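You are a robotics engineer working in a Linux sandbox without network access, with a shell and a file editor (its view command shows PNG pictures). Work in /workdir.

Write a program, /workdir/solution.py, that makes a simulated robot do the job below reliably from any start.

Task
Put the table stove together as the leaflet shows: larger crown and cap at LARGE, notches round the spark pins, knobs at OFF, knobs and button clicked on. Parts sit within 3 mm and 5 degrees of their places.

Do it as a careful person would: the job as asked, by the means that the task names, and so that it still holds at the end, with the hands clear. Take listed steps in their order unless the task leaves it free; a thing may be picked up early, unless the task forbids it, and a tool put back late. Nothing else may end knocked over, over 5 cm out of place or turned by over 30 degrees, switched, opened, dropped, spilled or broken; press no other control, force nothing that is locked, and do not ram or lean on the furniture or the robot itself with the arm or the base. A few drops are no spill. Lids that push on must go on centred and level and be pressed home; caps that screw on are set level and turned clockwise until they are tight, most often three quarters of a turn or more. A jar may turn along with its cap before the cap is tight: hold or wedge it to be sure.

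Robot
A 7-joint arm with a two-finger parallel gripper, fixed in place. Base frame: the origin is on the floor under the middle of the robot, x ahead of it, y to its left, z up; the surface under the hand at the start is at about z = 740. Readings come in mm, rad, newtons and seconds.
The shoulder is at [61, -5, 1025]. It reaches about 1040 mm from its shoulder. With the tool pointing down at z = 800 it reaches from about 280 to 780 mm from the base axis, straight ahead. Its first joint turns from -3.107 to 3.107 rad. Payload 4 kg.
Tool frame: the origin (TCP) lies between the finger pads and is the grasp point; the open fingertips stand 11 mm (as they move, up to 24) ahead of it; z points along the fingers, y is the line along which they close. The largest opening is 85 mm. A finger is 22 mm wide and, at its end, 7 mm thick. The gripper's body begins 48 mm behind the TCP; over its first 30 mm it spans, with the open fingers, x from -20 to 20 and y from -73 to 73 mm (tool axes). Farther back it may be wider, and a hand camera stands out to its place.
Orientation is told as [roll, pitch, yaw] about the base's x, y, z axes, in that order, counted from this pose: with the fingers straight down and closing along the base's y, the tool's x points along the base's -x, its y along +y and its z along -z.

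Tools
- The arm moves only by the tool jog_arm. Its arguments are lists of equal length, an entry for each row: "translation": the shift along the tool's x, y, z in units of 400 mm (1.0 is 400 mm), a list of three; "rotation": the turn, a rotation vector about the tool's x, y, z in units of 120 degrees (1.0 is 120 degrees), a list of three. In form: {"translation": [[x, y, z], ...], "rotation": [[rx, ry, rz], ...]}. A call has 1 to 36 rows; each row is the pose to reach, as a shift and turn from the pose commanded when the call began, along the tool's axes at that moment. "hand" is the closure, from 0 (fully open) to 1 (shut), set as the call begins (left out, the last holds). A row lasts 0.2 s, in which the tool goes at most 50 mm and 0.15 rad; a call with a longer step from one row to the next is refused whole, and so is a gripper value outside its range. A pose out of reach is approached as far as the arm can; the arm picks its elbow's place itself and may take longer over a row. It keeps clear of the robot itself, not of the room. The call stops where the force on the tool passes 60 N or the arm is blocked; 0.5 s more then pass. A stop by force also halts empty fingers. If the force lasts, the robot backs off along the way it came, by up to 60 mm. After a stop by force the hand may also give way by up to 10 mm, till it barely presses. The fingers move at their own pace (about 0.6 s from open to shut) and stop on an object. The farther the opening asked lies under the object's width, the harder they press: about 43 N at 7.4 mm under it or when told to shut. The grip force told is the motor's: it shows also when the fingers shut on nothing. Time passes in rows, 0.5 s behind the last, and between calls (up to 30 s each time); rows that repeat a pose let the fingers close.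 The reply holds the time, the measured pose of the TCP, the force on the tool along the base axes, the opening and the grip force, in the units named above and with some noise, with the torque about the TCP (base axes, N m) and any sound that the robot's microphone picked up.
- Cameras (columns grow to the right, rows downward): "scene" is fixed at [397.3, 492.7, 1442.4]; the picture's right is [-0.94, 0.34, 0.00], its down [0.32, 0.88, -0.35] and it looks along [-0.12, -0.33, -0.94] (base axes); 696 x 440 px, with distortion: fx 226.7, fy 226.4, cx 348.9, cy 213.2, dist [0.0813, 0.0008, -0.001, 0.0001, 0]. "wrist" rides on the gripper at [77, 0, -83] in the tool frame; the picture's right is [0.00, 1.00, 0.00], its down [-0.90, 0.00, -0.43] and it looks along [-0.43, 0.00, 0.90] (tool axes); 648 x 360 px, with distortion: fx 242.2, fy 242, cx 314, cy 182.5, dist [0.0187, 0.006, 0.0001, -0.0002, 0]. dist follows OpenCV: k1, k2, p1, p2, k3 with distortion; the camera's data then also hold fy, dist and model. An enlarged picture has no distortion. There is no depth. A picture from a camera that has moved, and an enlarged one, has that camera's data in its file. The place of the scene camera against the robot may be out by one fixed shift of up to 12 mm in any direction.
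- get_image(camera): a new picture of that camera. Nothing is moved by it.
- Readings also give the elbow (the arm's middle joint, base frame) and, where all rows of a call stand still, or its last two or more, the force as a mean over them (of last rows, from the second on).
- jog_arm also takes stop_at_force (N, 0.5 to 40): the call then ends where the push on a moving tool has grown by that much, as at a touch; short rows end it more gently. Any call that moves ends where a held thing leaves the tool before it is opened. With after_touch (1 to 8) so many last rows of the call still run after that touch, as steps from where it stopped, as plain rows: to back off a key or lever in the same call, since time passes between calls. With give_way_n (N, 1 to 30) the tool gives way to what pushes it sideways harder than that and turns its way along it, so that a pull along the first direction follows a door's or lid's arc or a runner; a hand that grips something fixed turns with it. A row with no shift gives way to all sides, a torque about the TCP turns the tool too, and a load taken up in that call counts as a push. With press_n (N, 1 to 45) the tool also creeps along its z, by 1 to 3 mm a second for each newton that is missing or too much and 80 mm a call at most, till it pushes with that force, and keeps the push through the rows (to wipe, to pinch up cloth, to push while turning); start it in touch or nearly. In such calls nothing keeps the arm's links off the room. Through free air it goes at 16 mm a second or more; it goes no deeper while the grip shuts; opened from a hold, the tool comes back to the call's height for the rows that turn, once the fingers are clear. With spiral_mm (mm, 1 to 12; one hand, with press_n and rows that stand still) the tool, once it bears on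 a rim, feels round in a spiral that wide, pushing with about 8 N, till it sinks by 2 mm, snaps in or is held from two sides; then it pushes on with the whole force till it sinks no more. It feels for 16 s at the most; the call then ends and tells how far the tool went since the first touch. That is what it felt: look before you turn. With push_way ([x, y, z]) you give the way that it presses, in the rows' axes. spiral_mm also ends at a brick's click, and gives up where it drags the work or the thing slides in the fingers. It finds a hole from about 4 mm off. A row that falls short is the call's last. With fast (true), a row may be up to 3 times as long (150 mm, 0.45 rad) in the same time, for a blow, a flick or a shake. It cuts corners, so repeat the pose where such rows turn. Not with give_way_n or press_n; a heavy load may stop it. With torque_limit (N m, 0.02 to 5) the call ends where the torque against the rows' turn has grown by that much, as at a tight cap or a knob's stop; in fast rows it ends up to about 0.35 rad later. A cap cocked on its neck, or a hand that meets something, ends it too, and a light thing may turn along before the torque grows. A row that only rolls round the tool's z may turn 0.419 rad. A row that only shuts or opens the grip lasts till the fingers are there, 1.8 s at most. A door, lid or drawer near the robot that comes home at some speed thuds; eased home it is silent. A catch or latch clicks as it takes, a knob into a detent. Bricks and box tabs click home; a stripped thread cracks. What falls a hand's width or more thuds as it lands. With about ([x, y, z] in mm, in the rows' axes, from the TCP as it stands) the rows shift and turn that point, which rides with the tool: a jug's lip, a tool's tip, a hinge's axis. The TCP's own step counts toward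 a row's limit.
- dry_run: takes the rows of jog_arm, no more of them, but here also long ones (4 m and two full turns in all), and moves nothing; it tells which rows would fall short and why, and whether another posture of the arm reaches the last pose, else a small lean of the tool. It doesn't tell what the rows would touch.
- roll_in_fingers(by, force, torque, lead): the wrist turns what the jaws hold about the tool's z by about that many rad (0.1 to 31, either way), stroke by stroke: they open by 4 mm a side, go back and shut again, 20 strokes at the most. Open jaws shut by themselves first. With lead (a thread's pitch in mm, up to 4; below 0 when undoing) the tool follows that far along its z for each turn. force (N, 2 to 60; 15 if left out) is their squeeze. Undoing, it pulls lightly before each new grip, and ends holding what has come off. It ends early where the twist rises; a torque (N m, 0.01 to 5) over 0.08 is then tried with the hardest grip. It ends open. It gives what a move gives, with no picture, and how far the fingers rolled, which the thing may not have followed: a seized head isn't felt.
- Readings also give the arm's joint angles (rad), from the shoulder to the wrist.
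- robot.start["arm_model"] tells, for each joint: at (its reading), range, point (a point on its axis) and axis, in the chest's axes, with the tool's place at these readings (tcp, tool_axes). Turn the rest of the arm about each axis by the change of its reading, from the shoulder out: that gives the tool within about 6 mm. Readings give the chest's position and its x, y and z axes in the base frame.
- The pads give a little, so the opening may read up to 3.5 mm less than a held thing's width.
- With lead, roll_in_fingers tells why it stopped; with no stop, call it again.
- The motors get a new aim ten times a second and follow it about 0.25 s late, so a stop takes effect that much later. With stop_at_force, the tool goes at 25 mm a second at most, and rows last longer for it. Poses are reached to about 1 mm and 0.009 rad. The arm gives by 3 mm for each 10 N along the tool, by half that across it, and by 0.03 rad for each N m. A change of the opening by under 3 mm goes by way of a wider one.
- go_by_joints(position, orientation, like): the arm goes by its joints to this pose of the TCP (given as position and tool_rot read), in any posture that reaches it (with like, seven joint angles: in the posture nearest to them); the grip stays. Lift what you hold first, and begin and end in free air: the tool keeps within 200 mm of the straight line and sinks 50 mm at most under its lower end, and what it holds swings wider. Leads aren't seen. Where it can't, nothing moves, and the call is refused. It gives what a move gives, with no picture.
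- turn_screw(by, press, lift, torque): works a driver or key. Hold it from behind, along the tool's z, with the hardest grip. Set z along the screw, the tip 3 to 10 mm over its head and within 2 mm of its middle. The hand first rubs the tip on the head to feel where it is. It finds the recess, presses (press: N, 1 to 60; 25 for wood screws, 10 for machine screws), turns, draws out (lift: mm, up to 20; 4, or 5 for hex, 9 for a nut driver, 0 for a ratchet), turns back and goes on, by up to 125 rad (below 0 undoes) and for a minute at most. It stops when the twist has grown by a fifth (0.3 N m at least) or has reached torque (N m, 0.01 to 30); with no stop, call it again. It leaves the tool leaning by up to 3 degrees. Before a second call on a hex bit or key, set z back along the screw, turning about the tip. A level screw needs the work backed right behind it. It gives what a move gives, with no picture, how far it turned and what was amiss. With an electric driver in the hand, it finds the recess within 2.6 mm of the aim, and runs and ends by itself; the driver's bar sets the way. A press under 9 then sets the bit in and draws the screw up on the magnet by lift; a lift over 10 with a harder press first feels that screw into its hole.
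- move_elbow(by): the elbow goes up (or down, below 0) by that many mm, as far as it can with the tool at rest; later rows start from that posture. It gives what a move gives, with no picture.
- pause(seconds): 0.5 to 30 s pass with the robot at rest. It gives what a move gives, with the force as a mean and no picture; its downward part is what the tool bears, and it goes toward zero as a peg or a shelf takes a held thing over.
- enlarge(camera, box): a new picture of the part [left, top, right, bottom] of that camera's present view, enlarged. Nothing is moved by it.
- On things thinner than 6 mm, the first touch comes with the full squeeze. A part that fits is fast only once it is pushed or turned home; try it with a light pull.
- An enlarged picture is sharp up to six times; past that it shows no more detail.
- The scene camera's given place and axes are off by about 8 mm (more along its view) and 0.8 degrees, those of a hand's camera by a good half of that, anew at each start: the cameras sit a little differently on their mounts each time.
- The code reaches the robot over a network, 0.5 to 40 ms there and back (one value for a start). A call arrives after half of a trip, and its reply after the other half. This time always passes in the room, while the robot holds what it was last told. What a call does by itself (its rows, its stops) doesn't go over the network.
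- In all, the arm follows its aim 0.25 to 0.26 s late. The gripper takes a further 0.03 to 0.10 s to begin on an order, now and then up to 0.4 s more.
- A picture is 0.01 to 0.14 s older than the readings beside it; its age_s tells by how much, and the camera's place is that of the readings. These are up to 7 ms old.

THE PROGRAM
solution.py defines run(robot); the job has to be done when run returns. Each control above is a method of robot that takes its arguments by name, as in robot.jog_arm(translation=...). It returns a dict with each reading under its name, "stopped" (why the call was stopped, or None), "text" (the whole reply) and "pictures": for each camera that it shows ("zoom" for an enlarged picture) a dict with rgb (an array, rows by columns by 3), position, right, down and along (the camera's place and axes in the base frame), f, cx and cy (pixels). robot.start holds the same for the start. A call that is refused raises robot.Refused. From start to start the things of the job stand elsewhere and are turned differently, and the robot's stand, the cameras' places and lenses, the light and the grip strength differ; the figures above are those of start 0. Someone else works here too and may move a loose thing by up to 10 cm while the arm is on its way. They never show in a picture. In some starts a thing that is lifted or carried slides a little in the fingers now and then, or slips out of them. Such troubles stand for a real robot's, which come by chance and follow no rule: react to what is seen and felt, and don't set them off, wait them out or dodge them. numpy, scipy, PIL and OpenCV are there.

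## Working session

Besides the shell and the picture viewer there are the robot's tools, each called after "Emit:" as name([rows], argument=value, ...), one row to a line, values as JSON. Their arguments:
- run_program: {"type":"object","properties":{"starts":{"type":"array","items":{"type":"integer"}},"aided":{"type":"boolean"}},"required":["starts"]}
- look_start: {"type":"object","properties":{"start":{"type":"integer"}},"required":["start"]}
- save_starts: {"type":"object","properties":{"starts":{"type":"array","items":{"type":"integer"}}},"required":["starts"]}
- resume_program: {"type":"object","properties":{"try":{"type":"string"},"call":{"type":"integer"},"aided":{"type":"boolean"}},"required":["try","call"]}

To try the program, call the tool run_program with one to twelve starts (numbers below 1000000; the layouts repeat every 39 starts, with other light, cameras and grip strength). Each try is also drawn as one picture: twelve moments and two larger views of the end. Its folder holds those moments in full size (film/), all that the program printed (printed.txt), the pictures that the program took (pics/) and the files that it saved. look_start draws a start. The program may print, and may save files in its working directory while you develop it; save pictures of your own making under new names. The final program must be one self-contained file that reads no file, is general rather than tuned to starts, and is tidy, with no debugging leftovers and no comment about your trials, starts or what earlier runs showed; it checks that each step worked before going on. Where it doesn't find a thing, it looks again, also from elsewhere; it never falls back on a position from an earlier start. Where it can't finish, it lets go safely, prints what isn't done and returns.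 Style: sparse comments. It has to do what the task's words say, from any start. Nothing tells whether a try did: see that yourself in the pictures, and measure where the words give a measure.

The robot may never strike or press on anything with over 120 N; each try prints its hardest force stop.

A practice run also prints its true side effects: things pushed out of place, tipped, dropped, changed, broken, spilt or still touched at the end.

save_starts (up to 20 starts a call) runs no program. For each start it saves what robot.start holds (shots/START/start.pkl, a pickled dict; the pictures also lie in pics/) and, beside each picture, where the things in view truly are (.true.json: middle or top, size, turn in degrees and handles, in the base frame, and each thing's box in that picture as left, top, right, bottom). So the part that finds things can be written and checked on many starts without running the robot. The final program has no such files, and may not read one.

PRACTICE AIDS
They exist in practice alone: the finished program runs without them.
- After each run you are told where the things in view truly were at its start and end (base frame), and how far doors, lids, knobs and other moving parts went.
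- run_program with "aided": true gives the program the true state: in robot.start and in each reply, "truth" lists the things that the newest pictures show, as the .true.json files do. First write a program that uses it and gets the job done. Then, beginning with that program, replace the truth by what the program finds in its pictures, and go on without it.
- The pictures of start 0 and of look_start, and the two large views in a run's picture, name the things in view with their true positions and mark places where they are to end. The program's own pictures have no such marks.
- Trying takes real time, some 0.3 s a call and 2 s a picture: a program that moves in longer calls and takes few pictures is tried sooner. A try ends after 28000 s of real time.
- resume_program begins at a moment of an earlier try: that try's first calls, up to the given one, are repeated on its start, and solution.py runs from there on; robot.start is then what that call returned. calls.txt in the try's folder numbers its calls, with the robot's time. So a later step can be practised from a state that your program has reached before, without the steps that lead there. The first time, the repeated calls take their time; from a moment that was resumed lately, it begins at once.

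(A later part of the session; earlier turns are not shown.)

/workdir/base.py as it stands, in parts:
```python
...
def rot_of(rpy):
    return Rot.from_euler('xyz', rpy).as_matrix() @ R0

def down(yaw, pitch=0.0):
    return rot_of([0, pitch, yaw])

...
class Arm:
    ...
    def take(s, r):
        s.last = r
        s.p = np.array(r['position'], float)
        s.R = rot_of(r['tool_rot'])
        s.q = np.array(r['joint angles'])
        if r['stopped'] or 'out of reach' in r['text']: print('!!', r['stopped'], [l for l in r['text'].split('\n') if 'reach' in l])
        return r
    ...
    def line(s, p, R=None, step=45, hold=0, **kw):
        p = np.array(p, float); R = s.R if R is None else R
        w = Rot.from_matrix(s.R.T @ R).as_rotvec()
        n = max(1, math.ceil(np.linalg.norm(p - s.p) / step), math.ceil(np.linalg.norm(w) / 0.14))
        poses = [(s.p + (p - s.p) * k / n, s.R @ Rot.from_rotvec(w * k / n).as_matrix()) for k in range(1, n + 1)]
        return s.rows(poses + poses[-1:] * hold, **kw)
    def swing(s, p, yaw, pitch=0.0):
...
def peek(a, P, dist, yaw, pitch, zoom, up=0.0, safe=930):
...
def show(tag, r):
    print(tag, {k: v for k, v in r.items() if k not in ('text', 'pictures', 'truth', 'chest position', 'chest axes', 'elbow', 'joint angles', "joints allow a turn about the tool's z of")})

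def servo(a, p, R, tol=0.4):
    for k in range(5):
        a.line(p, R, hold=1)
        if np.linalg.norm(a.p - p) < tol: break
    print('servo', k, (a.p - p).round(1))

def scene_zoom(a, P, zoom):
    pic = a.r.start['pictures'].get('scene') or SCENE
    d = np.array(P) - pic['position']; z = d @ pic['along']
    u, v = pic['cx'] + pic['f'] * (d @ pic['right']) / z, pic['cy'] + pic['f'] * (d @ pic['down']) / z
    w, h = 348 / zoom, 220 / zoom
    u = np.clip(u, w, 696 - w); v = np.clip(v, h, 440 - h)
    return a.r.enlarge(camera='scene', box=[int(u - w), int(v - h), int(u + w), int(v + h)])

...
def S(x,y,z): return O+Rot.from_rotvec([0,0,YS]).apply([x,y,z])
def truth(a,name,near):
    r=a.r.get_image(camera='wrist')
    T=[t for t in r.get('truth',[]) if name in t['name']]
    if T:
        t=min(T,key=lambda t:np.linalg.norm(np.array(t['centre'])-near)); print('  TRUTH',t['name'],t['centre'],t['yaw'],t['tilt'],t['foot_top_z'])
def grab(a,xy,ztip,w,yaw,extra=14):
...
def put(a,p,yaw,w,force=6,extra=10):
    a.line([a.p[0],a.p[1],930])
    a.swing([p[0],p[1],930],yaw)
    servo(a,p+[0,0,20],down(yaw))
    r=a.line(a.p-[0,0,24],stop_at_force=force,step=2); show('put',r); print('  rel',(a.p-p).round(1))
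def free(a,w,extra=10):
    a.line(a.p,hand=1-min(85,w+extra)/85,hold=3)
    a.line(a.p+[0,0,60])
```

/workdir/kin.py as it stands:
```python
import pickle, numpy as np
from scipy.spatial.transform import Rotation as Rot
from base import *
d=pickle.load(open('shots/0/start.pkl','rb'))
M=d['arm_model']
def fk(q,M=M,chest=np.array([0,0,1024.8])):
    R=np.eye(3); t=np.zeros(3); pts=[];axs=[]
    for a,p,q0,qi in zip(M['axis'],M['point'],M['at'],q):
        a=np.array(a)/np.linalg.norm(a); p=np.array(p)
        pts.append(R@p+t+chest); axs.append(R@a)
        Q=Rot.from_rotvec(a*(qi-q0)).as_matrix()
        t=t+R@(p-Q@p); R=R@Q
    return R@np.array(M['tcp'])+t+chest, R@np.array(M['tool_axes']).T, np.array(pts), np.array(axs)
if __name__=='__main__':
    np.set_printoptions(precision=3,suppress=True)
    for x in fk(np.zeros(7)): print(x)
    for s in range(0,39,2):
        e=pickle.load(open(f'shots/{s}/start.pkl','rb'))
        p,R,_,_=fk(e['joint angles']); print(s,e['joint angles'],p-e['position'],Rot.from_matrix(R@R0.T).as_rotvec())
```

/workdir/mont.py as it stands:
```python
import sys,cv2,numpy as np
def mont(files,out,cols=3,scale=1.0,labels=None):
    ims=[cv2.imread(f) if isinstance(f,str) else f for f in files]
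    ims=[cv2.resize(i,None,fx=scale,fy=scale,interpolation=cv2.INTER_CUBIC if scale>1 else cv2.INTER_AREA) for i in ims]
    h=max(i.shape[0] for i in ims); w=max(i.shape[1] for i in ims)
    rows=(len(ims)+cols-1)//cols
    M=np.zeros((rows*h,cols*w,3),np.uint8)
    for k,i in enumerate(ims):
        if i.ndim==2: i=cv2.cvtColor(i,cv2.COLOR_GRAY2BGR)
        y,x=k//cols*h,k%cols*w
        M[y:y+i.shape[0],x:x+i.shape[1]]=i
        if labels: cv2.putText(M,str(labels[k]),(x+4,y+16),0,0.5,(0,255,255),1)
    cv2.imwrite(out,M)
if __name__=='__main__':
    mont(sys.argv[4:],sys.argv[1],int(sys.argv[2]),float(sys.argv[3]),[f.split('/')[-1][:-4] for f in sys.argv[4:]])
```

View /workdir/v/m1.png

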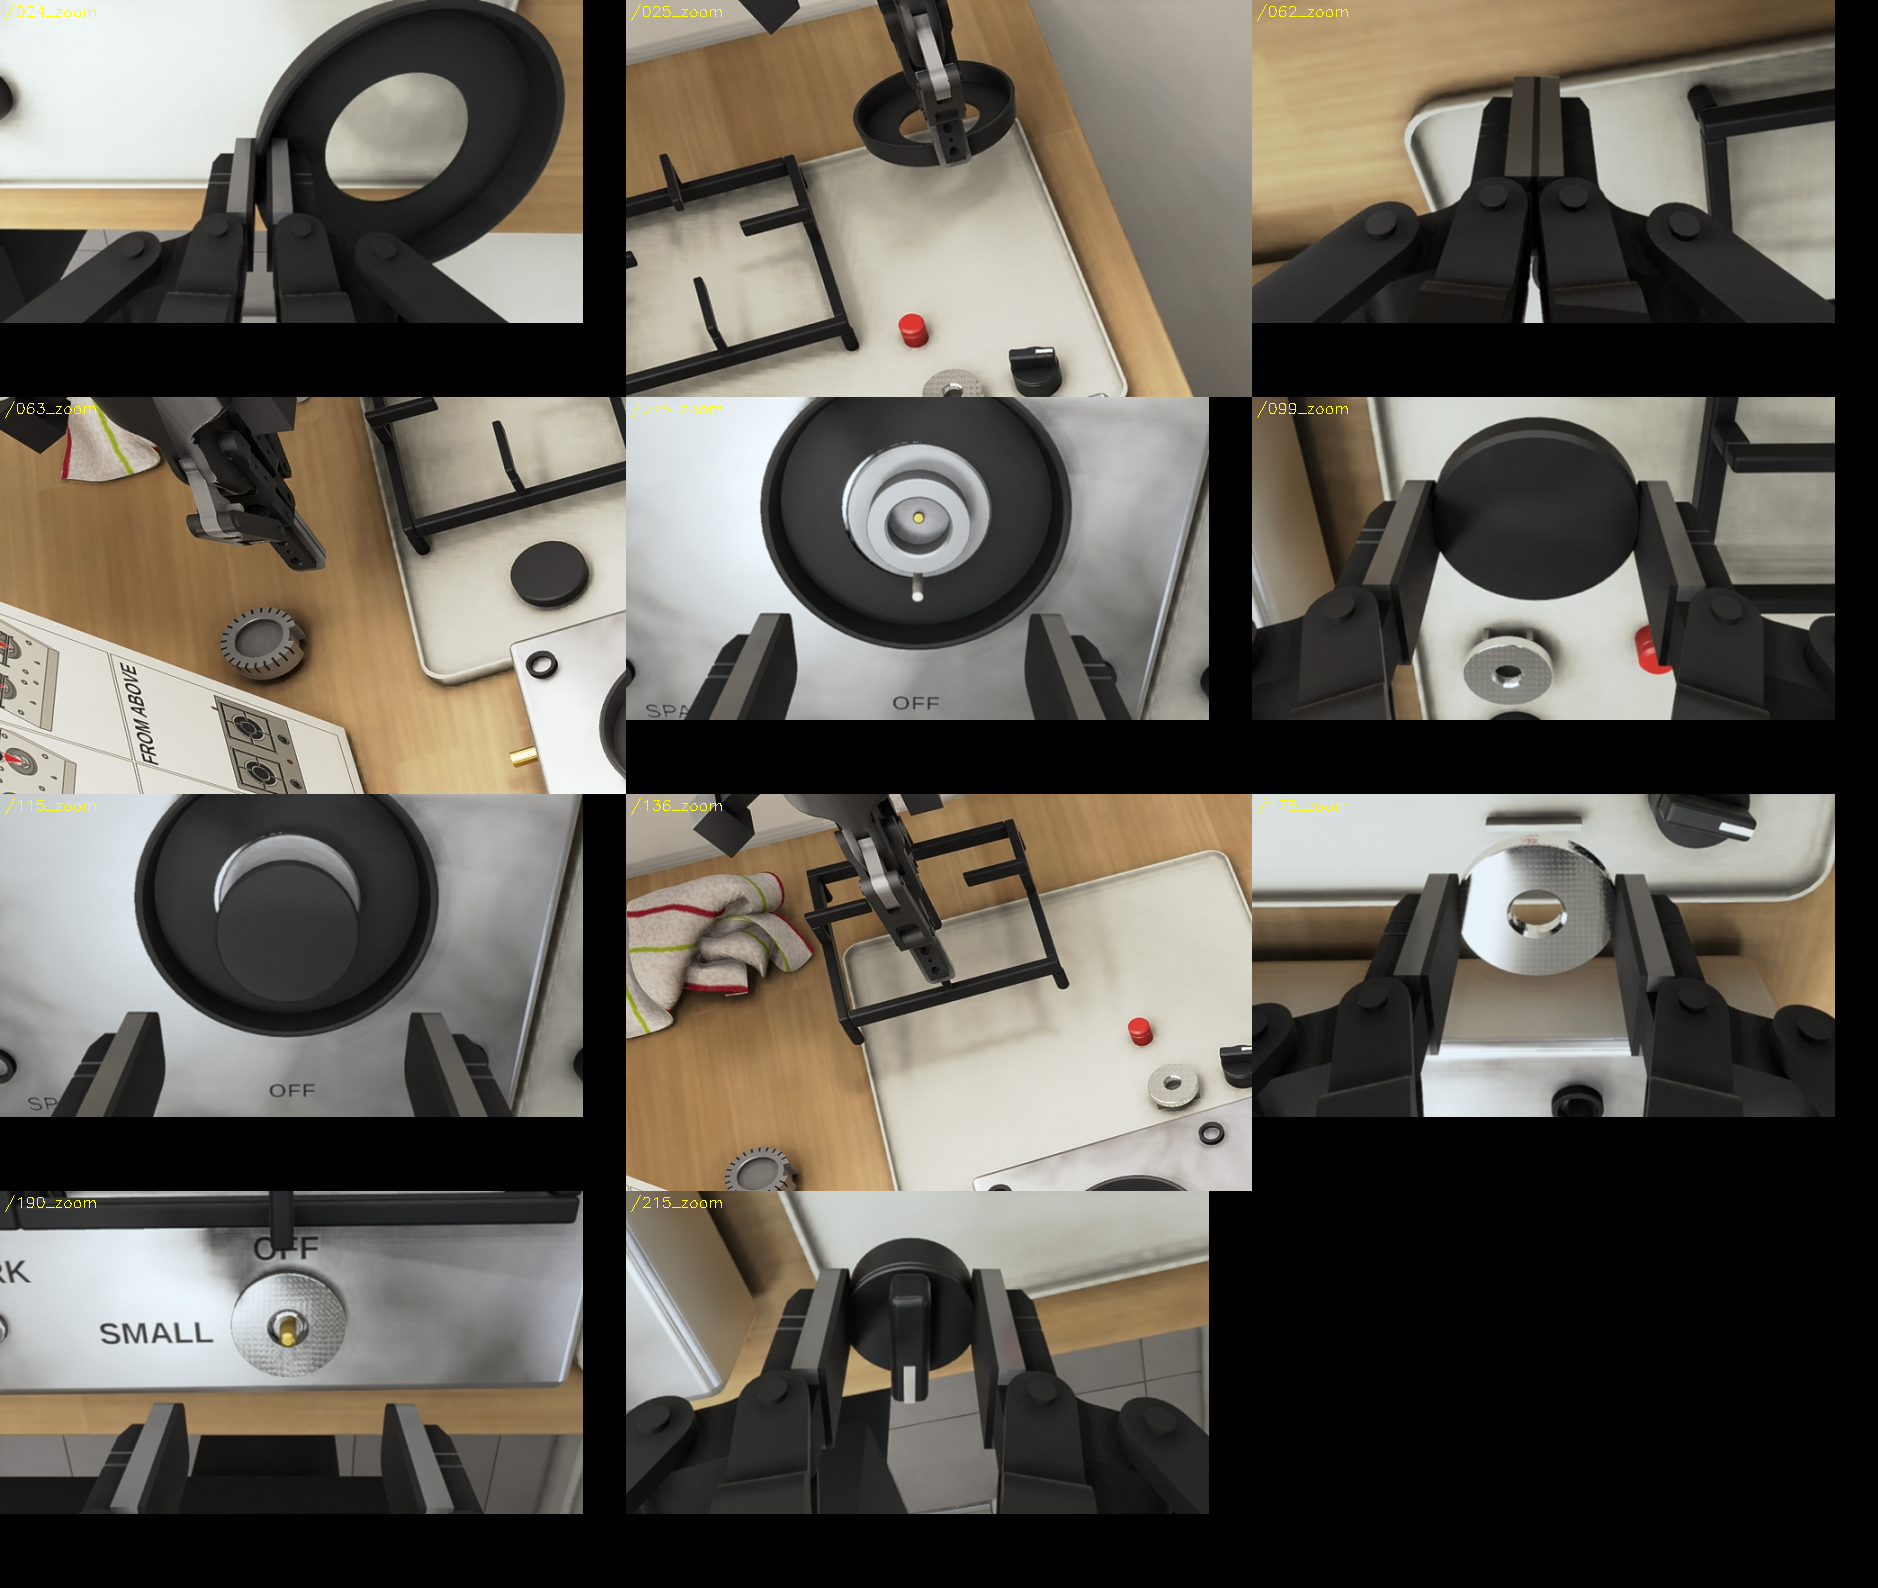

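```bash
cd /workdir; cat base.py > solution.py; cat >> solution.py <<'E'
import pickle
def run(robot):
    a = Arm(robot)
    a.swing([400,-30,900], math.pi)
    rng=np.random.default_rng(0)
    cmd=np.zeros(3); log=[]
    def mv(d,n,hold,tag,**kw):
        nonlocal cmd
        T=[(np.array(d)*k/n/400).tolist() for k in range(1,n+1)]; T+=T[-1:]*hold
        r=robot.jog_arm(translation=T,rotation=[[0,0,0]]*len(T),**kw); cmd=cmd+d
        log.append((tag,cmd.copy(),r['position'],r['tool_rot'],r['joint angles']))
    for k in range(60):
        d=rng.uniform(-10,10,3)-cmd; mv(d,2,1,'rand')
    for ax in range(3):
        for sg in (1,-1):
            for k in range(14): mv(np.eye(3)[ax]*0.25*sg,1,1,f'step{ax}')
    for rep in range(3):
        for k in range(8): mv(np.array([0,0,3.]),2,0,'down',stop_at_force=5)
        mv(np.array([0,0,-24.]),2,0,'up')
    for k in range(5): mv(np.zeros(3),1,4,'still')
    pickle.dump(log,open('log.pkl','wb'))
E
```

```text
(no output)
```

Emit:
run_program(starts=[0])

```text
start 0: the program ran to its end; ended at 182 s after 179 calls; force stops 0; side effects: none; picture: runs/011_start0/film.png
truly, at the start (base frame, mm): table stove middle [445.0, 84.0, 780.0], turned -89.0 degrees; drip pan middle [361.0, 550.0, 751.0], turned -90.0 degrees; large notched crown middle [698.0, 349.0, 750.0], turned -27.0 degrees; large flame cap middle [493.0, 377.0, 750.0], turned -90.0 degrees; square pan support middle [541.0, 527.0, 767.0], turned -90.0 degrees; knob bezel middle [405.0, 370.0, 753.0], turned -90.0 degrees; drip pan middle [352.0, -405.0, 751.0], turned 39.0 degrees; small notched crown middle [673.0, -226.0, 750.0], turned 169.0 degrees; small flame cap middle [539.0, -224.0, 750.0], turned -122.0 degrees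; square pan support middle [540.0, -364.0, 767.0], turned -89.0 degrees; knob bezel middle [403.0, -208.0, 753.0], turned -89.0 degrees; pointer knob middle [410.0, 433.0, 756.0], turned -148.0 degrees; pointer knob middle [344.0, -210.0, 756.0], turned 75.0 degrees; spark button middle [414.0, -276.0, 751.0], turned 110.0 degrees; small burner tray middle [464.0, -313.0, 745.0], turned -89.0 degrees; stove leaflet middle [774.0, 68.0, 873.0], turned -85.0 degrees
truly, at the end (base frame, mm): table stove middle [445.0, 84.0, 780.0], turned -89.0 degrees; drip pan middle [361.0, 550.0, 751.0], turned -90.0 degrees; large notched crown middle [698.0, 349.0, 750.0], turned -27.0 degrees; large flame cap middle [493.0, 377.0, 750.0], turned -90.0 degrees; square pan support middle [541.0, 527.0, 767.0], turned -90.0 degrees; knob bezel middle [405.0, 370.0, 753.0], turned -90.0 degrees; drip pan middle [352.0, -405.0, 751.0], turned 39.0 degrees; small notched crown middle [673.0, -226.0, 750.0], turned 169.0 degrees; small flame cap middle [539.0, -224.0, 750.0], turned -122.0 degrees; square pan support middle [540.0, -364.0, 767.0], turned -89.0 degrees; knob bezel middle [403.0, -208.0, 753.0], turned -89.0 degrees; pointer knob middle [410.0, 433.0, 756.0], turned -148.0 degrees; pointer knob middle [344.0, -210.0, 756.0], turned 75.0 degrees; spark button middle [414.0, -276.0, 751.0], turned 110.0 degrees; small burner tray middle [464.0, -313.0, 745.0], turned -89.0 degrees; stove leaflet middle [774.0, 68.0, 873.0], turned -85.0 degrees
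```

```bash
cd /workdir; cat > an1.py <<'E'
import pickle,numpy as np
import matplotlib
E
cat > an1.py <<'E'
import pickle,numpy as np
from kin import *
np.set_printoptions(precision=2,suppress=True,linewidth=170)
log=pickle.load(open('runs/011_start0/log.pkl','rb'))
C=np.array([l[1] for l in log]); P=np.array([l[2] for l in log]); Q=np.array([l[4] for l in log])
W=np.array([Rot.from_matrix(rot_of(l[3])@down(np.pi).T).as_rotvec() for l in log])
A=np.linalg.lstsq(np.c_[C,np.ones(len(C))][:60],P[:60],rcond=None)[0]; print(A)
E=P-C@down(np.pi).T; E-=E[:60].mean(0); W-=W[:60].mean(0)
print('std',E[:60].std(0),W[:60].std(0)*1000)
p,R,pts,axs=fk(Q[:60].mean(0)); J=np.r_[np.cross(axs,p-pts).T,axs.T*300]
dq=np.diff(Q,axis=0); Y=np.c_[E,W*300][1:60]
X=np.concatenate([J*np.sign(dq[k])[None] for k in range(59)]); b=np.linalg.lstsq(X,Y.ravel(),rcond=None)[0]
print('backlash mrad',b*1000,'resid',(Y-(X@b).reshape(-1,6)).std(0))
for k in list(range(60,88,1))+list(range(88,116,2))+list(range(144,len(log))): print(log[k][0],C[k],E[k],(W[k]*1000).round(),(dq[k-1]*1000).round())
E
python3 an1.py
```

```text
[[  1.01  -0.01  -0.02]
 [  0.03  -1.03  -0.02]
 [ -0.     0.01  -1.  ]
 [400.49 -30.01 898.58]]
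std [0.53 0.74 0.57] [0.   1.   0.49]
backlash mrad [ 0.92  0.43 -0.08 -0.01  0.1  -0.22  0.49] resid [0.52 0.69 0.57 0.03 0.2  0.09]
step0 [9.42 8.51 4.96] [ 0.45 -0.62  0.22] [-0. -1. -0.] [-4.  0.  2. -1. -2.  3.  3.]
step0 [9.67 8.51 4.96] [ 0.2  -0.52  0.22] [-0. -1. -0.] [ 0.  0.  0.  0.  0. -1.  0.]
step0 [9.92 8.51 4.96] [-0.05 -0.52  0.22] [-0. -1. -0.] [0. 0. 0. 0. 0. 0. 0.]
step0 [10.17  8.51  4.96] [-0.3  -0.52  0.22] [-0. -1. -0.] [0. 0. 0. 0. 0. 0. 0.]
step0 [10.42  8.51  4.96] [-0.55 -0.52  0.22] [-0. -1. -0.] [0. 0. 0. 0. 0. 0. 0.]
step0 [10.67  8.51  4.96] [-0.6  -0.42 -0.88] [ 0.  1. -0.] [ 0.  2.  0.  1.  0. -2.  0.]
step0 [10.92  8.51  4.96] [-0.85 -0.42 -0.78] [-0. -1. -0.] [0. 0. 0. 0. 0. 0. 0.]
step0 [11.17  8.51  4.96] [-1.2  -0.62  0.22] [-0. -1. -0.] [ 0. -2.  0. -1.  2.  3.  0.]
step0 [11.42  8.51  4.96] [-1.45 -0.62  0.12] [ 0.  1. -0.] [ 0.  0.  0.  0.  0. -1.  0.]
step0 [11.67  8.51  4.96] [-0.6  -0.92 -0.08] [ 0.  1. -0.] [ 0.  2.  0. -4. -2.  1.  0.]
step0 [11.92  8.51  4.96] [-0.85 -0.92  0.02] [-0. -1. -0.] [0. 0. 0. 0. 0. 0. 0.]
step0 [12.17  8.51  4.96] [-1.1  -0.92  0.02] [-0. -1. -0.] [0. 0. 0. 0. 0. 0. 0.]
step0 [12.42  8.51  4.96] [-1.35 -0.92  0.02] [-0. -1. -0.] [0. 0. 0. 0. 0. 0. 0.]
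step0 [12.67  8.51  4.96] [-1.6  -0.92  0.02] [-0. -1. -0.] [0. 0. 0. 0. 0. 0. 0.]
step0 [12.42  8.51  4.96] [-1.35 -0.92  0.02] [-0. -1. -0.] [0. 0. 0. 0. 0. 0. 0.]
step0 [12.17  8.51  4.96] [-0.4  -1.32  0.12] [ 0.  1. -0.] [ 0.  2.  0. -2.  0.  2.  2.]
step0 [11.92  8.51  4.96] [-0.15 -1.32  0.12] [-0. -1. -0.] [0. 0. 0. 0. 0. 0. 0.]
step0 [11.67  8.51  4.96] [-0.7  -0.72 -0.98] [-0. -1. -0.] [ 0.  0.  0.  4.  0. -5. -2.]
step0 [11.42  8.51  4.96] [-0.45 -0.72 -0.98] [-0. -1. -0.] [0. 0. 0. 0. 0. 0. 0.]
step0 [11.17  8.51  4.96] [ 0.    0.28 -0.88] [-0. -1.  1.] [ 2.  1.  0.  0.  0.  0. -2.]
step0 [10.92  8.51  4.96] [ 0.25  0.28 -0.88] [-0. -1. -0.] [0. 0. 0. 0. 0. 0. 0.]
step0 [10.67  8.51  4.96] [ 0.5   0.18 -0.88] [-0. -1. -0.] [0. 0. 0. 0. 0. 0. 0.]
step0 [10.42  8.51  4.96] [-0.55 -0.72 -0.88] [-0. -1. -0.] [-2. -3.  0.  3.  0. -2.  2.]
step0 [10.17  8.51  4.96] [ 0.5  -0.82 -0.98] [ 0.  1. -0.] [ 0.  2.  0. -3.  0.  2.  0.]
step0 [9.92 8.51 4.96] [ 0.05 -0.52 -0.98] [-0. -1.  1.] [ 0. -2.  0.  3.  0. -2.  0.]
step0 [9.67 8.51 4.96] [ 0.3  -0.52 -0.98] [-0. -1. -0.] [0. 0. 0. 0. 0. 2. 0.]
step0 [9.42 8.51 4.96] [ 0.65 -0.42  0.12] [-0. -1. -0.] [ 0. -2.  0. -1.  2.  3.  0.]
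step0 [9.17 8.51 4.96] [ 0.2  -0.52  0.02] [-0. -1. -0.] [ 0.  0.  0.  1. -2. -1.  0.]
step1 [9.17 8.76 4.96] [ 0.2  -0.27 -0.08] [ 0.  1. -0.] [0. 0. 0. 0. 2. 0. 0.]
step1 [9.17 9.26 4.96] [0.2  0.23 0.02] [-0. -1. -0.] [0. 0. 0. 0. 0. 0. 0.]
step1 [9.17 9.76 4.96] [-0.5   1.23  0.12] [-0. -1.  1.] [ 4.  1.  0.  0.  0.  0. -2.]
step1 [ 9.17 10.26  4.96] [-0.2   0.33 -0.08] [ 0.  1. -0.] [ 0.  1.  0. -2.  0.  2.  2.]
step1 [ 9.17 10.76  4.96] [0.8  0.53 0.02] [-0. -1. -0.] [0. 0. 0. 0. 0. 0. 0.]
step1 [ 9.17 11.26  4.96] [0.4  0.13 0.02] [-0. -1. -0.] [-2.  0.  0.  1.  0.  0.  3.]
step1 [ 9.17 11.76  4.96] [0.5  0.73 0.02] [-0. -1. -0.] [0. 0. 0. 0. 0. 0. 0.]
step1 [ 9.17 11.76  4.96] [-0.4   0.93  0.02] [-0. -1. -0.] [ 0. -2.  0.  3.  0. -2. -2.]
step1 [ 9.17 11.26  4.96] [-0.4   0.43 -0.08] [-0. -1. -0.] [0. 0. 0. 0. 0. 0. 0.]
step1 [ 9.17 10.76  4.96] [-0.1  -0.17 -0.08] [ 0.  1. -0.] [ 0.  2.  0. -2.  0.  2.  2.]
step1 [ 9.17 10.26  4.96] [-0.1  -0.57  0.12] [-0. -1. -0.] [0. 0. 0. 0. 0. 0. 0.]
step1 [9.17 9.76 4.96] [-0.1  -1.07  0.12] [-0. -1. -0.] [0. 0. 0. 0. 0. 0. 0.]
step1 [9.17 9.26 4.96] [ 0.1  -0.17  0.02] [-0.  1.  1.] [ 1.  2.  0. -2.  2.  0. -3.]
step1 [9.17 8.76 4.96] [-0.7  -0.57  0.12] [-0. -1. -0.] [ 2. -3.  0.  4.  2. -2.  0.]
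down [9.17 8.51 7.96] [-0.4  -0.52  0.22] [ 0.  1. -0.] [ 0.  6. -2.  2. -2. -9.  0.]
down [ 9.17  8.51 10.96] [-0.2  -0.92 -0.08] [ 0.  1. -0.] [ -2.   7.   0.   5.   0. -10.   2.]
down [ 9.17  8.51 13.96] [0.3  0.28 0.42] [-0.  1.  1.] [ 4.  5.  0.  2.  0. -9. -4.]
down [ 9.17  8.51 16.96] [-0.9  -0.12 -0.68] [ 0.  1. -0.] [ -2.   7.   0.  10.   0. -14.   4.]
down [ 9.17  8.51 19.96] [-0.8  -0.42 -1.28] [ 0.  1. -0.] [  0.   7.   0.   3.  -2. -10.   0.]
down [ 9.17  8.51 22.96] [-0.3  -0.32 -0.08] [-0. -1. -0.] [-2.  3.  0.  2.  0. -9.  0.]
down [ 9.17  8.51 25.96] [ 0.1  -1.22 -0.58] [ 0.  1. -0.] [ -1.   9.   0.   4.   0. -12.   3.]
down [ 9.17  8.51 28.96] [ 0.5  -0.22 -0.38] [-0.  1.  1.] [ 1.  5. -2.  3.  0. -7. -3.]
up [9.17 8.51 4.96] [-0.4  -1.82 -0.18] [-0. -1. -0.] [ -3. -49.   4. -31.   4.  80.   2.]
down [9.17 8.51 7.96] [-0.6  -1.42 -0.98] [ 0.  1. -0.] [  2.   7.  -2.   5.  -2. -12.   0.]
down [ 9.17  8.51 10.96] [-0.7  -1.52 -1.18] [ 0.  1. -0.] [  0.   7.   0.   4.   0. -11.   0.]
down [ 9.17  8.51 13.96] [ 0.3  -0.02 -0.68] [-0.  1.  1.] [ 3.  6.  0.  1.  0. -9. -4.]
down [ 9.17  8.51 16.96] [-0.7   0.08 -0.08] [ 0.  1. -0.] [ 0.  3.  0.  7.  0. -8.  0.]
down [ 9.17  8.51 19.96] [-1.    0.08 -0.58] [ 0.  1. -0.] [ -2.   7.   0.   5.  -2. -12.   2.]
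down [ 9.17  8.51 22.96] [-0.6  -0.12 -0.18] [ 0.  1. -0.] [ 0.  5. -2.  2.  0. -9.  0.]
down [ 9.17  8.51 25.96] [ 0.3   0.58 -0.68] [-0.  1.  1.] [  4.   9.   0.   4.   0. -11.  -4.]
down [ 9.17  8.51 28.96] [-0.6  -1.22  0.12] [ 0.  1. -0.] [-7.  4.  0.  5.  0. -8.  7.]
up [9.17 8.51 4.96] [-0.8  -1.32 -0.38] [-0. -1.  1.] [  2. -49.   2. -31.   4.  78.  -3.]
down [9.17 8.51 7.96] [-0.5  -0.22 -1.18] [ 0.  1. -0.] [  3.  10.   0.   3.   0. -12.  -2.]
down [ 9.17  8.51 10.96] [-0.8  -0.12 -0.78] [ 0.  1. -0.] [ 0.  4.  0.  5. -2. -9.  0.]
down [ 9.17  8.51 13.96] [-0.1   0.88 -1.58] [-0.  1.  1.] [  2.   8.  -2.   4.   0. -12.  -3.]
down [ 9.17  8.51 16.96] [-0.6  -0.22 -0.98] [ 0.  1. -0.] [-4.  4.  0.  3.  0. -7.  3.]
down [ 9.17  8.51 19.96] [-0.4   0.98 -0.98] [-0.  1.  1.] [  4.   7.   0.   4.   0. -10.  -2.]
down [ 9.17  8.51 22.96] [-0.4  -0.12 -1.18] [-0. -1. -0.] [ -4.   7.   0.   5.  -2. -13.   4.]
down [ 9.17  8.51 25.96] [-0.1  -0.02 -0.68] [ 0.  1. -0.] [ 0.  5.  0.  2.  0. -7.  0.]
down [ 9.17  8.51 28.96] [ 0.1  -0.12  0.02] [ 0.  1. -0.] [ 0.  5.  0.  3.  0. -8.  0.]
up [9.17 8.51 4.96] [-1.1   0.08 -0.08] [-0. -1.  1.] [  2. -50.   2. -29.   4.  76.  -5.]
still [9.17 8.51 4.96] [-1.2   0.18 -0.58] [ 0.  1. -0.] [ 0.  1. -2.  0.  0.  2.  0.]
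still [9.17 8.51 4.96] [-1.1   0.18 -0.48] [-0. -1. -0.] [0. 0. 0. 0. 0. 0. 0.]
still [9.17 8.51 4.96] [-1.1   0.08 -0.48] [-0. -1. -0.] [0. 0. 2. 0. 0. 0. 0.]
still [9.17 8.51 4.96] [-1.2   0.18 -0.48] [-0. -1. -0.] [ 0.  0. -2.  0.  0.  0.  0.]
still [9.17 8.51 4.96] [-1.2   0.08 -0.48] [-0. -1. -0.] [0. 0. 0. 0. 0. 0. 0.]
```

```bash
cd /workdir; python3 - <<'E'
s=open('base.py').read()
s=s.replace("for k in range(5):\n        a.line(p, R, hold=1)","for k in range(2):\n        a.line(p, R, hold=1)")
s=s.replace("    print('servo', k, (a.p - p).round(1))\n","")
s=s.replace("if r['stopped'] or 'out of reach' in r['text']: print","if 'out of reach' in r['text']: print")
s=s.replace("print(tag, {k: v for k, v in r.items() if k not in (","print(tag, {k: (v if not k.startswith('stopped') else str(v)[:60]) for k, v in r.items() if not k.startswith('stopped in') and k not in ('time_s','tool_rot','ft_torque',")
open('base.py','w').write(s)
E
cat base.py > solution.py; cat >> solution.py <<'E'

def push(a,p,forces):
    for F in forces:
        r=a.line(a.p-[0,0,10],stop_at_force=F,step=1); show(f'  push{F}',r); print('     rel',(a.p-p).round(1))
def run(robot):
    a = Arm(robot)
    Z=[214,180,414,330]
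    c=np.array([402.2,-208.1,750.7]); yaw=math.pi*.5
    g=grab(a,c[:2],751,40,yaw)
    put(a,S(110,-107,0)+g-c,math.pi,40); free(a,40)
    c=np.array([343.2,-209.7,743.7]); yaw=math.radians(165-45+180)
    g=grab(a,c[:2],747,33,yaw); robot.enlarge(camera='wrist',box=Z)
    p=S(110,-107,5)+g-c
    put(a,p,yaw+YS-math.radians(75),33,3); truth(a,'knob',S(110,-107,0)); push(a,p,(6,10,15,20,30)); truth(a,'pointer',S(110,-107,0)); robot.enlarge(camera='wrist',box=Z)
    show('pull',a.line(a.p+[0,0,4],stop_at_force=3,step=1))
    free(a,33); truth(a,'pointer',S(110,-107,0)); scene_zoom(a,S(110,-107,0),6)
    c=np.array([413.8,-276.4,743.7]); yaw=math.pi
    g=grab(a,c[:2],747,18,yaw); robot.enlarge(camera='wrist',box=Z)
    p=S(0,-107,3)+g-c
    put(a,p,math.pi,18,3); truth(a,'button',S(0,-107,0)); push(a,p,(6,10,15,20,30)); truth(a,'button',S(0,-107,0))
    show('pull',a.line(a.p+[0,0,4],stop_at_force=3,step=1))
    free(a,18); truth(a,'button',S(0,-107,0)); scene_zoom(a,S(0,-107,0),6)
    a.swing([650,-200,920],math.pi); r=robot.get_image(camera='wrist'); c=np.array([t['centre'] for t in r['truth'] if 'small notched' in t['name']][0]); c[2]=740; print(c)
    yaw=math.radians(169)
    g=grab(a,c[:2],750,49,yaw); truth(a,'small notched',c); robot.enlarge(camera='wrist',box=Z); scene_zoom(a,a.p,6)
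    p=S(110,20,8)+g-c
    put(a,p,YS-math.pi/2,49); truth(a,'small notched',c); push(a,p,(6,10)); free(a,49); truth(a,'small notched',c); robot.enlarge(camera='wrist',box=[214,100,414,250])
    c=np.array([538.3,-223.7,743.7]); yaw=math.pi
    g=grab(a,c[:2],747.5,52,yaw)
    p=S(110,20,24)+g-c
    put(a,p,yaw,52); truth(a,'small flame',c); push(a,p,(6,10)); free(a,52); truth(a,'small flame',c); robot.enlarge(camera='wrist',box=[214,100,414,250])
    peek(a,S(110,20,20),210,-1.57,-0.75,4); peek(a,S(110,-107,15),210,-1.57,-0.75,4)
E
```

```text
(no output)
```

Emit:
run_program(starts=[0], aided=true)

```text
start 0: the program ran to its end; ended at 174 s after 139 calls; force stops 0; side effects: none; picture: runs/012_start0/film.png
truly, at the start (base frame, mm): table stove middle [445.0, 84.0, 780.0], turned -89.0 degrees; drip pan middle [361.0, 550.0, 751.0], turned -90.0 degrees; large notched crown middle [698.0, 349.0, 750.0], turned -27.0 degrees; large flame cap middle [493.0, 377.0, 750.0], turned -90.0 degrees; square pan support middle [541.0, 527.0, 767.0], turned -90.0 degrees; knob bezel middle [405.0, 370.0, 753.0], turned -90.0 degrees; drip pan middle [352.0, -405.0, 751.0], turned 39.0 degrees; small notched crown middle [673.0, -226.0, 750.0], turned 169.0 degrees; small flame cap middle [539.0, -224.0, 750.0], turned -122.0 degrees; square pan support middle [540.0, -364.0, 767.0], turned -89.0 degrees; knob bezel middle [403.0, -208.0, 753.0], turned -89.0 degrees; pointer knob middle [410.0, 433.0, 756.0], turned -148.0 degrees; pointer knob middle [344.0, -210.0, 756.0], turned 75.0 degrees; spark button middle [414.0, -276.0, 751.0], turned 110.0 degrees; small burner tray middle [464.0, -313.0, 745.0], turned -89.0 degrees;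 stove leaflet middle [774.0, 68.0, 873.0], turned -85.0 degrees
truly, at the end (base frame, mm): table stove middle [445.0, 84.0, 780.0], turned -89.0 degrees; drip pan middle [361.0, 550.0, 751.0], turned -90.0 degrees; large notched crown middle [698.0, 349.0, 750.0], turned -27.0 degrees; large flame cap middle [493.0, 377.0, 750.0], turned -90.0 degrees; square pan support middle [541.0, 527.0, 767.0], turned -90.0 degrees; knob bezel middle [405.0, 370.0, 753.0], turned -90.0 degrees; drip pan middle [352.0, -405.0, 751.0], turned 39.0 degrees; small notched crown middle [466.0, -26.0, 813.0], turned -179.0 degrees; small flame cap middle [465.0, -27.0, 825.0], turned -123.0 degrees; square pan support middle [540.0, -364.0, 767.0], turned -89.0 degrees; knob bezel middle [340.0, -27.0, 797.0], turned 1.0 degrees; pointer knob middle [410.0, 433.0, 756.0], turned -148.0 degrees; pointer knob middle [340.0, -28.0, 814.0], turned -96.0 degrees; spark button middle [339.0, 82.0, 805.0], turned 111.0 degrees; small burner tray middle [464.0, -313.0, 745.0], turned -89.0 degrees; stove leaflet middle [774.0, 68.0, 873.0], turned -85.0 degrees
[674.0, -226.7, 772.4], 'contact_force': [0.2, 0.5, -0.3], 'mean force': [0.25, 0.01, 0.09], 'opening': 48.5, 'grip_force': 42.2}
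lifted {'stopped': 'None', 'position': [672.1, -227.4, 832.8], 'contact_force': [-0.3, -0.5, 0.1], 'mean force': [-0.01, -0.18, -0.34], 'opening': 48.5, 'grip_force': 42.4}
  TRUTH small notched crown [671.0, -227.0, 810.0] 169.0 0 [800.0, 820.0]
put {'stopped': 'None', 'position': [467.1, -26.6, 835.5], 'contact_force': [0.6, 0.6, 0.7], 'opening': 48.5, 'grip_force': 43.0}
  rel [ 0.1 -0.   0.5]
  TRUTH small notched crown [466.0, -26.0, 813.0] -179.0 0 [803.0, 823.0]
  push6 {'stopped': 'stopped in row 4: the force on the tool changed by as much a', 'position': [467.1, -26.6, 835.5], 'contact_force': [1.7, -0.8, 0.1], 'opening': 48.5, 'grip_force': 42.8}
     rel [ 0.1 -0.   0.5]
  push10 {'stopped': 'stopped in row 7: the force on the tool changed by as much a', 'position': [467.1, -26.6, 835.5], 'contact_force': [1.2, 0.6, 0.7], 'opening': 48.5, 'grip_force': 42.8}
     rel [ 0.1 -0.   0.5]
  TRUTH small notched crown [466.0, -26.0, 813.0] -179.0 0 [803.0, 823.0]
closed {'stopped': 'None', 'position': [538.9, -223.7, 768.6], 'contact_force': [-0.2, -0.6, -0.2], 'mean force': [-0.1, 0.08, -0.15], 'opening': 51.4, 'grip_force': 41.9}
lifted {'stopped': 'None', 'position': [539.1, -222.8, 827.7], 'contact_force': [0.7, -0.2, -0.8], 'mean force': [0.01, 0.08, -0.96], 'opening': 51.4, 'grip_force': 42.6}
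put {'stopped': 'stopped in row 10: the force on the tool changed by as much ', 'position': [465.1, -26.0, 848.2], 'contact_force': [-0.4, -0.4, -0.8], 'opening': 51.4, 'grip_force': 42.4}
  rel [-1.5 -0.1  4.7]
  TRUTH small flame cap [465.0, -26.0, 825.0] -123.0 0 [819.0, 831.0]
  push6 {'stopped': 'stopped in row 5: the force on the tool changed by as much a', 'position': [465.1, -26.8, 848.1], 'contact_force': [-0.2, -0.1, -0.7], 'opening': 51.4, 'grip_force': 42.4}
     rel [-1.5 -0.9  4.6]
  push10 {'stopped': 'stopped in row 6: the force on the tool changed by as much a', 'position': [465.0, -26.8, 848.0], 'contact_force': [0.9, 0.5, 1.3], 'opening': 51.4, 'grip_force': 42.0}
     rel [-1.6 -0.9  4.5]
  TRUTH small flame cap [465.0, -27.0, 825.0] -123.0 0 [819.0, 831.0]
[465.9919751  -25.89844684 814.6       ] [466.  56. 884.] [465.1, 55.4, 884.0] [0.431, 0.73, -0.236, 1.695, 0.757, 1.358, 0.511]
[339.00448556 -27.68100181 809.6       ] [339.  55. 879.] [339.9, 54.3, 878.7] [0.545, 0.607, -0.29, 2.028, 0.67, 1.257, 0.272]
```

```bash
cd /workdir; cat runs/012_start0/printed.txt | cut -c1-330; python3 -c "
from mont import mont
import cv2,glob
F=sorted(glob.glob('runs/012_start0/pics/*zoom.png'))
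L=[f[-13:-4] for f in F]
mont(F,'v/m1.png',3,0.8,L)
"
```

```text
closed {'stopped': 'None', 'position': [402.4, -207.7, 774.6], 'contact_force': [0.0, -0.1, 1.1], 'mean force': [-0.05, -0.04, 0.05], 'opening': 40.5, 'grip_force': 42.9}
lifted {'stopped': 'None', 'position': [402.1, -207.4, 834.2], 'contact_force': [0.6, -0.1, -0.3], 'mean force': [0.14, 0.06, 0.15], 'opening': 40.5, 'grip_force': 42.3}
put {'stopped': 'stopped in row 12: the force on the tool changed by as much ', 'position': [339.0, -27.1, 818.6], 'contact_force': [-0.3, 0.5, 0.6], 'opening': 40.5, 'grip_force': 42.5}
  rel [-0.2  0.2  0.1]
closed {'stopped': 'None', 'position': [343.2, -209.6, 771.0], 'contact_force': [0.1, -0.3, -0.3], 'mean force': [0.15, 0.13, 0.0], 'opening': 32.2, 'grip_force': 42.7}
lifted {'stopped': 'None', 'position': [344.3, -209.1, 831.1], 'contact_force': [0.1, -0.2, 0.5], 'mean force': [-0.11, -0.24, 0.26], 'opening': 32.2, 'grip_force': 42.5}
put {'stopped': 'stopped in row 6: the force on the tool changed by as much a', 'position': [337.4, -25.0, 837.8], 'contact_force': [0.4, -0.1, 0.3], 'opening': 31.9, 'grip_force': 42.7}
  rel [-1.6  2.6 10.9]
  TRUTH knob bezel [340.0, -27.0, 797.0] 1.0 0 [795.0, 800.0]
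  push6 {'stopped': 'stopped in row 4: the force on the tool changed by as much a', 'position': [338.1, -25.1, 837.8], 'contact_force': [0.5, -0.2, 0.6], 'opening': 31.9, 'grip_force': 42.9}
     rel [-0.9  2.5 10.9]
  push10 {'stopped': 'stopped in row 5: the force on the tool changed by as much a', 'position': [338.4, -25.1, 837.8], 'contact_force': [0.1, -1.1, 1.4], 'opening': 31.9, 'grip_force': 42.6}
     rel [-0.6  2.5 10.9]
  push15 {'stopped': 'stopped in row 7: the force on the tool changed by as much a', 'position': [338.1, -25.1, 837.8], 'contact_force': [-0.8, 0.3, 0.9], 'opening': 31.9, 'grip_force': 42.5}
     rel [-0.9  2.5 10.9]
  push20 {'stopped': 'stopped in row 9: the force on the tool changed by as much a', 'position': [338.0, -25.4, 837.8], 'contact_force': [0.2, 0.4, 1.1], 'opening': 31.9, 'grip_force': 42.7}
     rel [-1.   2.2 10.9]
  push30 {'stopped': 'None', 'position': [339.5, -27.2, 828.5], 'contact_force': [0.4, -6.2, 1.9], 'opening': 31.9, 'grip_force': 42.7}
     rel [0.5 0.4 1.6]
  TRUTH pointer knob [339.0, -27.0, 814.0] -93.0 2 [801.0, 828.0]
pull {'stopped': 'stopped in row 3: the force on the tool changed by as much a', 'position': [339.5, -27.3, 828.6], 'contact_force': [1.7, -2.3, 1.0], 'opening': 31.9, 'grip_force': 42.7}
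  TRUTH pointer knob [340.0, -28.0, 814.0] -96.0 0 [801.0, 826.0]
closed {'stopped': 'None', 'position': [413.5, -276.0, 772.8], 'contact_force': [-0.6, -0.5, -0.1], 'mean force': [-0.22, 0.01, -0.09], 'opening': 18.0, 'grip_force': 42.8}
lifted {'stopped': 'None', 'position': [415.3, -276.5, 832.8], 'contact_force': [-0.7, 1.2, -0.9], 'mean force': [-0.11, 0.23, 0.36], 'opening': 18.0, 'grip_force': 42.5}
put {'stopped': 'stopped in row 8: the force on the tool changed by as much a', 'position': [338.9, 81.3, 833.7], 'contact_force': [0.1, 0.0, 0.9], 'opening': 18.0, 'grip_force': 42.7}
  rel [ 1.7 -1.4  7. ]
  TRUTH spark button [340.0, 81.0, 812.0] 110.0 0 [805.0, 819.0]
  push6 {'stopped': 'stopped in row 5: the force on the tool changed by as much a', 'position': [338.3, 82.2, 832.8], 'contact_force': [-1.2, -0.4, -0.2], 'opening': 18.0, 'grip_force': 42.5}
     rel [ 1.1 -0.5  6.1]
  push10 {'stopped': 'stopped in row 9: the force on the tool changed by as much a', 'position': [337.9, 81.9, 827.8], 'contact_force': [-3.0, 0.2, 1.9], 'opening': 18.0, 'grip_force': 43.1}
     rel [ 0.7 -0.8  1.1]
  push15 {'stopped': 'stopped in row 9: the force on the tool changed by as much a', 'position': [337.2, 81.9, 826.8], 'contact_force': [-2.9, 1.0, 0.9], 'opening': 18.0, 'grip_force': 43.2, 'heard': 'snap'}
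     rel [ 0.  -0.8  0.1]
  push20 {'stopped': 'stopped in row 9: the force on the tool changed by as much a', 'position': [338.1, 81.9, 826.5], 'contact_force': [-1.3, 0.8, 0.6], 'opening': 18.0, 'grip_force': 43.0, 'heard': 'pop'}
     rel [ 0.9 -0.8 -0.2]
  push30 {'stopped': 'None', 'position': [338.0, 81.9, 826.4], 'contact_force': [-4.8, -0.8, 24.6], 'opening': 18.0, 'grip_force': 42.3, 'heard': 'snap'}
     rel [ 0.8 -0.8 -0.3]
  TRUTH spark button [339.0, 82.0, 805.0] 111.0 0 [798.0, 812.0]
pull {'stopped': 'None', 'position': [338.1, 81.9, 826.4], 'contact_force': [-5.0, -0.3, 19.4], 'opening': 18.0, 'grip_force': 42.5}
  TRUTH spark button [339.0, 82.0, 805.0] 111.0 0 [798.0, 812.0]
[ 673. -226.  740.]
closed {'stopped': 'None', 'position': [674.0, -226.7, 772.4], 'contact_force': [0.2, 0.5, -0.3], 'mean force': [0.25, 0.01, 0.09], 'opening': 48.5, 'grip_force': 42.2}
lifted {'stopped': 'None', 'position': [672.1, -227.4, 832.8], 'contact_force': [-0.3, -0.5, 0.1], 'mean force': [-0.01, -0.18, -0.34], 'opening': 48.5, 'grip_force': 42.4}
  TRUTH small notched crown [671.0, -227.0, 810.0] 169.0 0 [800.0, 820.0]
put {'stopped': 'None', 'position': [467.1, -26.6, 835.5], 'contact_force': [0.6, 0.6, 0.7], 'opening': 48.5, 'grip_force': 43.0}
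  rel [ 0.1 -0.   0.5]
  TRUTH small notched crown [466.0, -26.0, 813.0] -179.0 0 [803.0, 823.0]
  push6 {'stopped': 'stopped in row 4: the force on the tool changed by as much a', 'position': [467.1, -26.6, 835.5], 'contact_force': [1.7, -0.8, 0.1], 'opening': 48.5, 'grip_force': 42.8}
     rel [ 0.1 -0.   0.5]
  push10 {'stopped': 'stopped in row 7: the force on the tool changed by as much a', 'position': [467.1, -26.6, 835.5], 'contact_force': [1.2, 0.6, 0.7], 'opening': 48.5, 'grip_force': 42.8}
     rel [ 0.1 -0.   0.5]
  TRUTH small notched crown [466.0, -26.0, 813.0] -179.0 0 [803.0, 823.0]
closed {'stopped': 'None', 'position': [538.9, -223.7, 768.6], 'contact_force': [-0.2, -0.6, -0.2], 'mean force': [-0.1, 0.08, -0.15], 'opening': 51.4, 'grip_force': 41.9}
lifted {'stopped': 'None', 'position': [539.1, -222.8, 827.7], 'contact_force': [0.7, -0.2, -0.8], 'mean force': [0.01, 0.08, -0.96], 'opening': 51.4, 'grip_force': 42.6}
put {'stopped': 'stopped in row 10: the force on the tool changed by as much ', 'position': [465.1, -26.0, 848.2], 'contact_force': [-0.4, -0.4, -0.8], 'opening': 51.4, 'grip_force': 42.4}
  rel [-1.5 -0.1  4.7]
  TRUTH small flame cap [465.0, -26.0, 825.0] -123.0 0 [819.0, 831.0]
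  push6 {'stopped': 'stopped in row 5: the force on the tool changed by as much a', 'position': [465.1, -26.8, 848.1], 'contact_force': [-0.2, -0.1, -0.7], 'opening': 51.4, 'grip_force': 42.4}
     rel [-1.5 -0.9  4.6]
  push10 {'stopped': 'stopped in row 6: the force on the tool changed by as much a', 'position': [465.0, -26.8, 848.0], 'contact_force': [0.9, 0.5, 1.3], 'opening': 51.4, 'grip_force': 42.0}
     rel [-1.6 -0.9  4.5]
  TRUTH small flame cap [465.0, -27.0, 825.0] -123.0 0 [819.0, 831.0]
[465.9919751  -25.89844684 814.6       ] [466.  56. 884.] [465.1, 55.4, 884.0] [0.431, 0.73, -0.236, 1.695, 0.757, 1.358, 0.511]
[339.00448556 -27.68100181 809.6       ] [339.  55. 879.] [339.9, 54.3, 878.7] [0.545, 0.607, -0.29, 2.028, 0.67, 1.257, 0.272]
```

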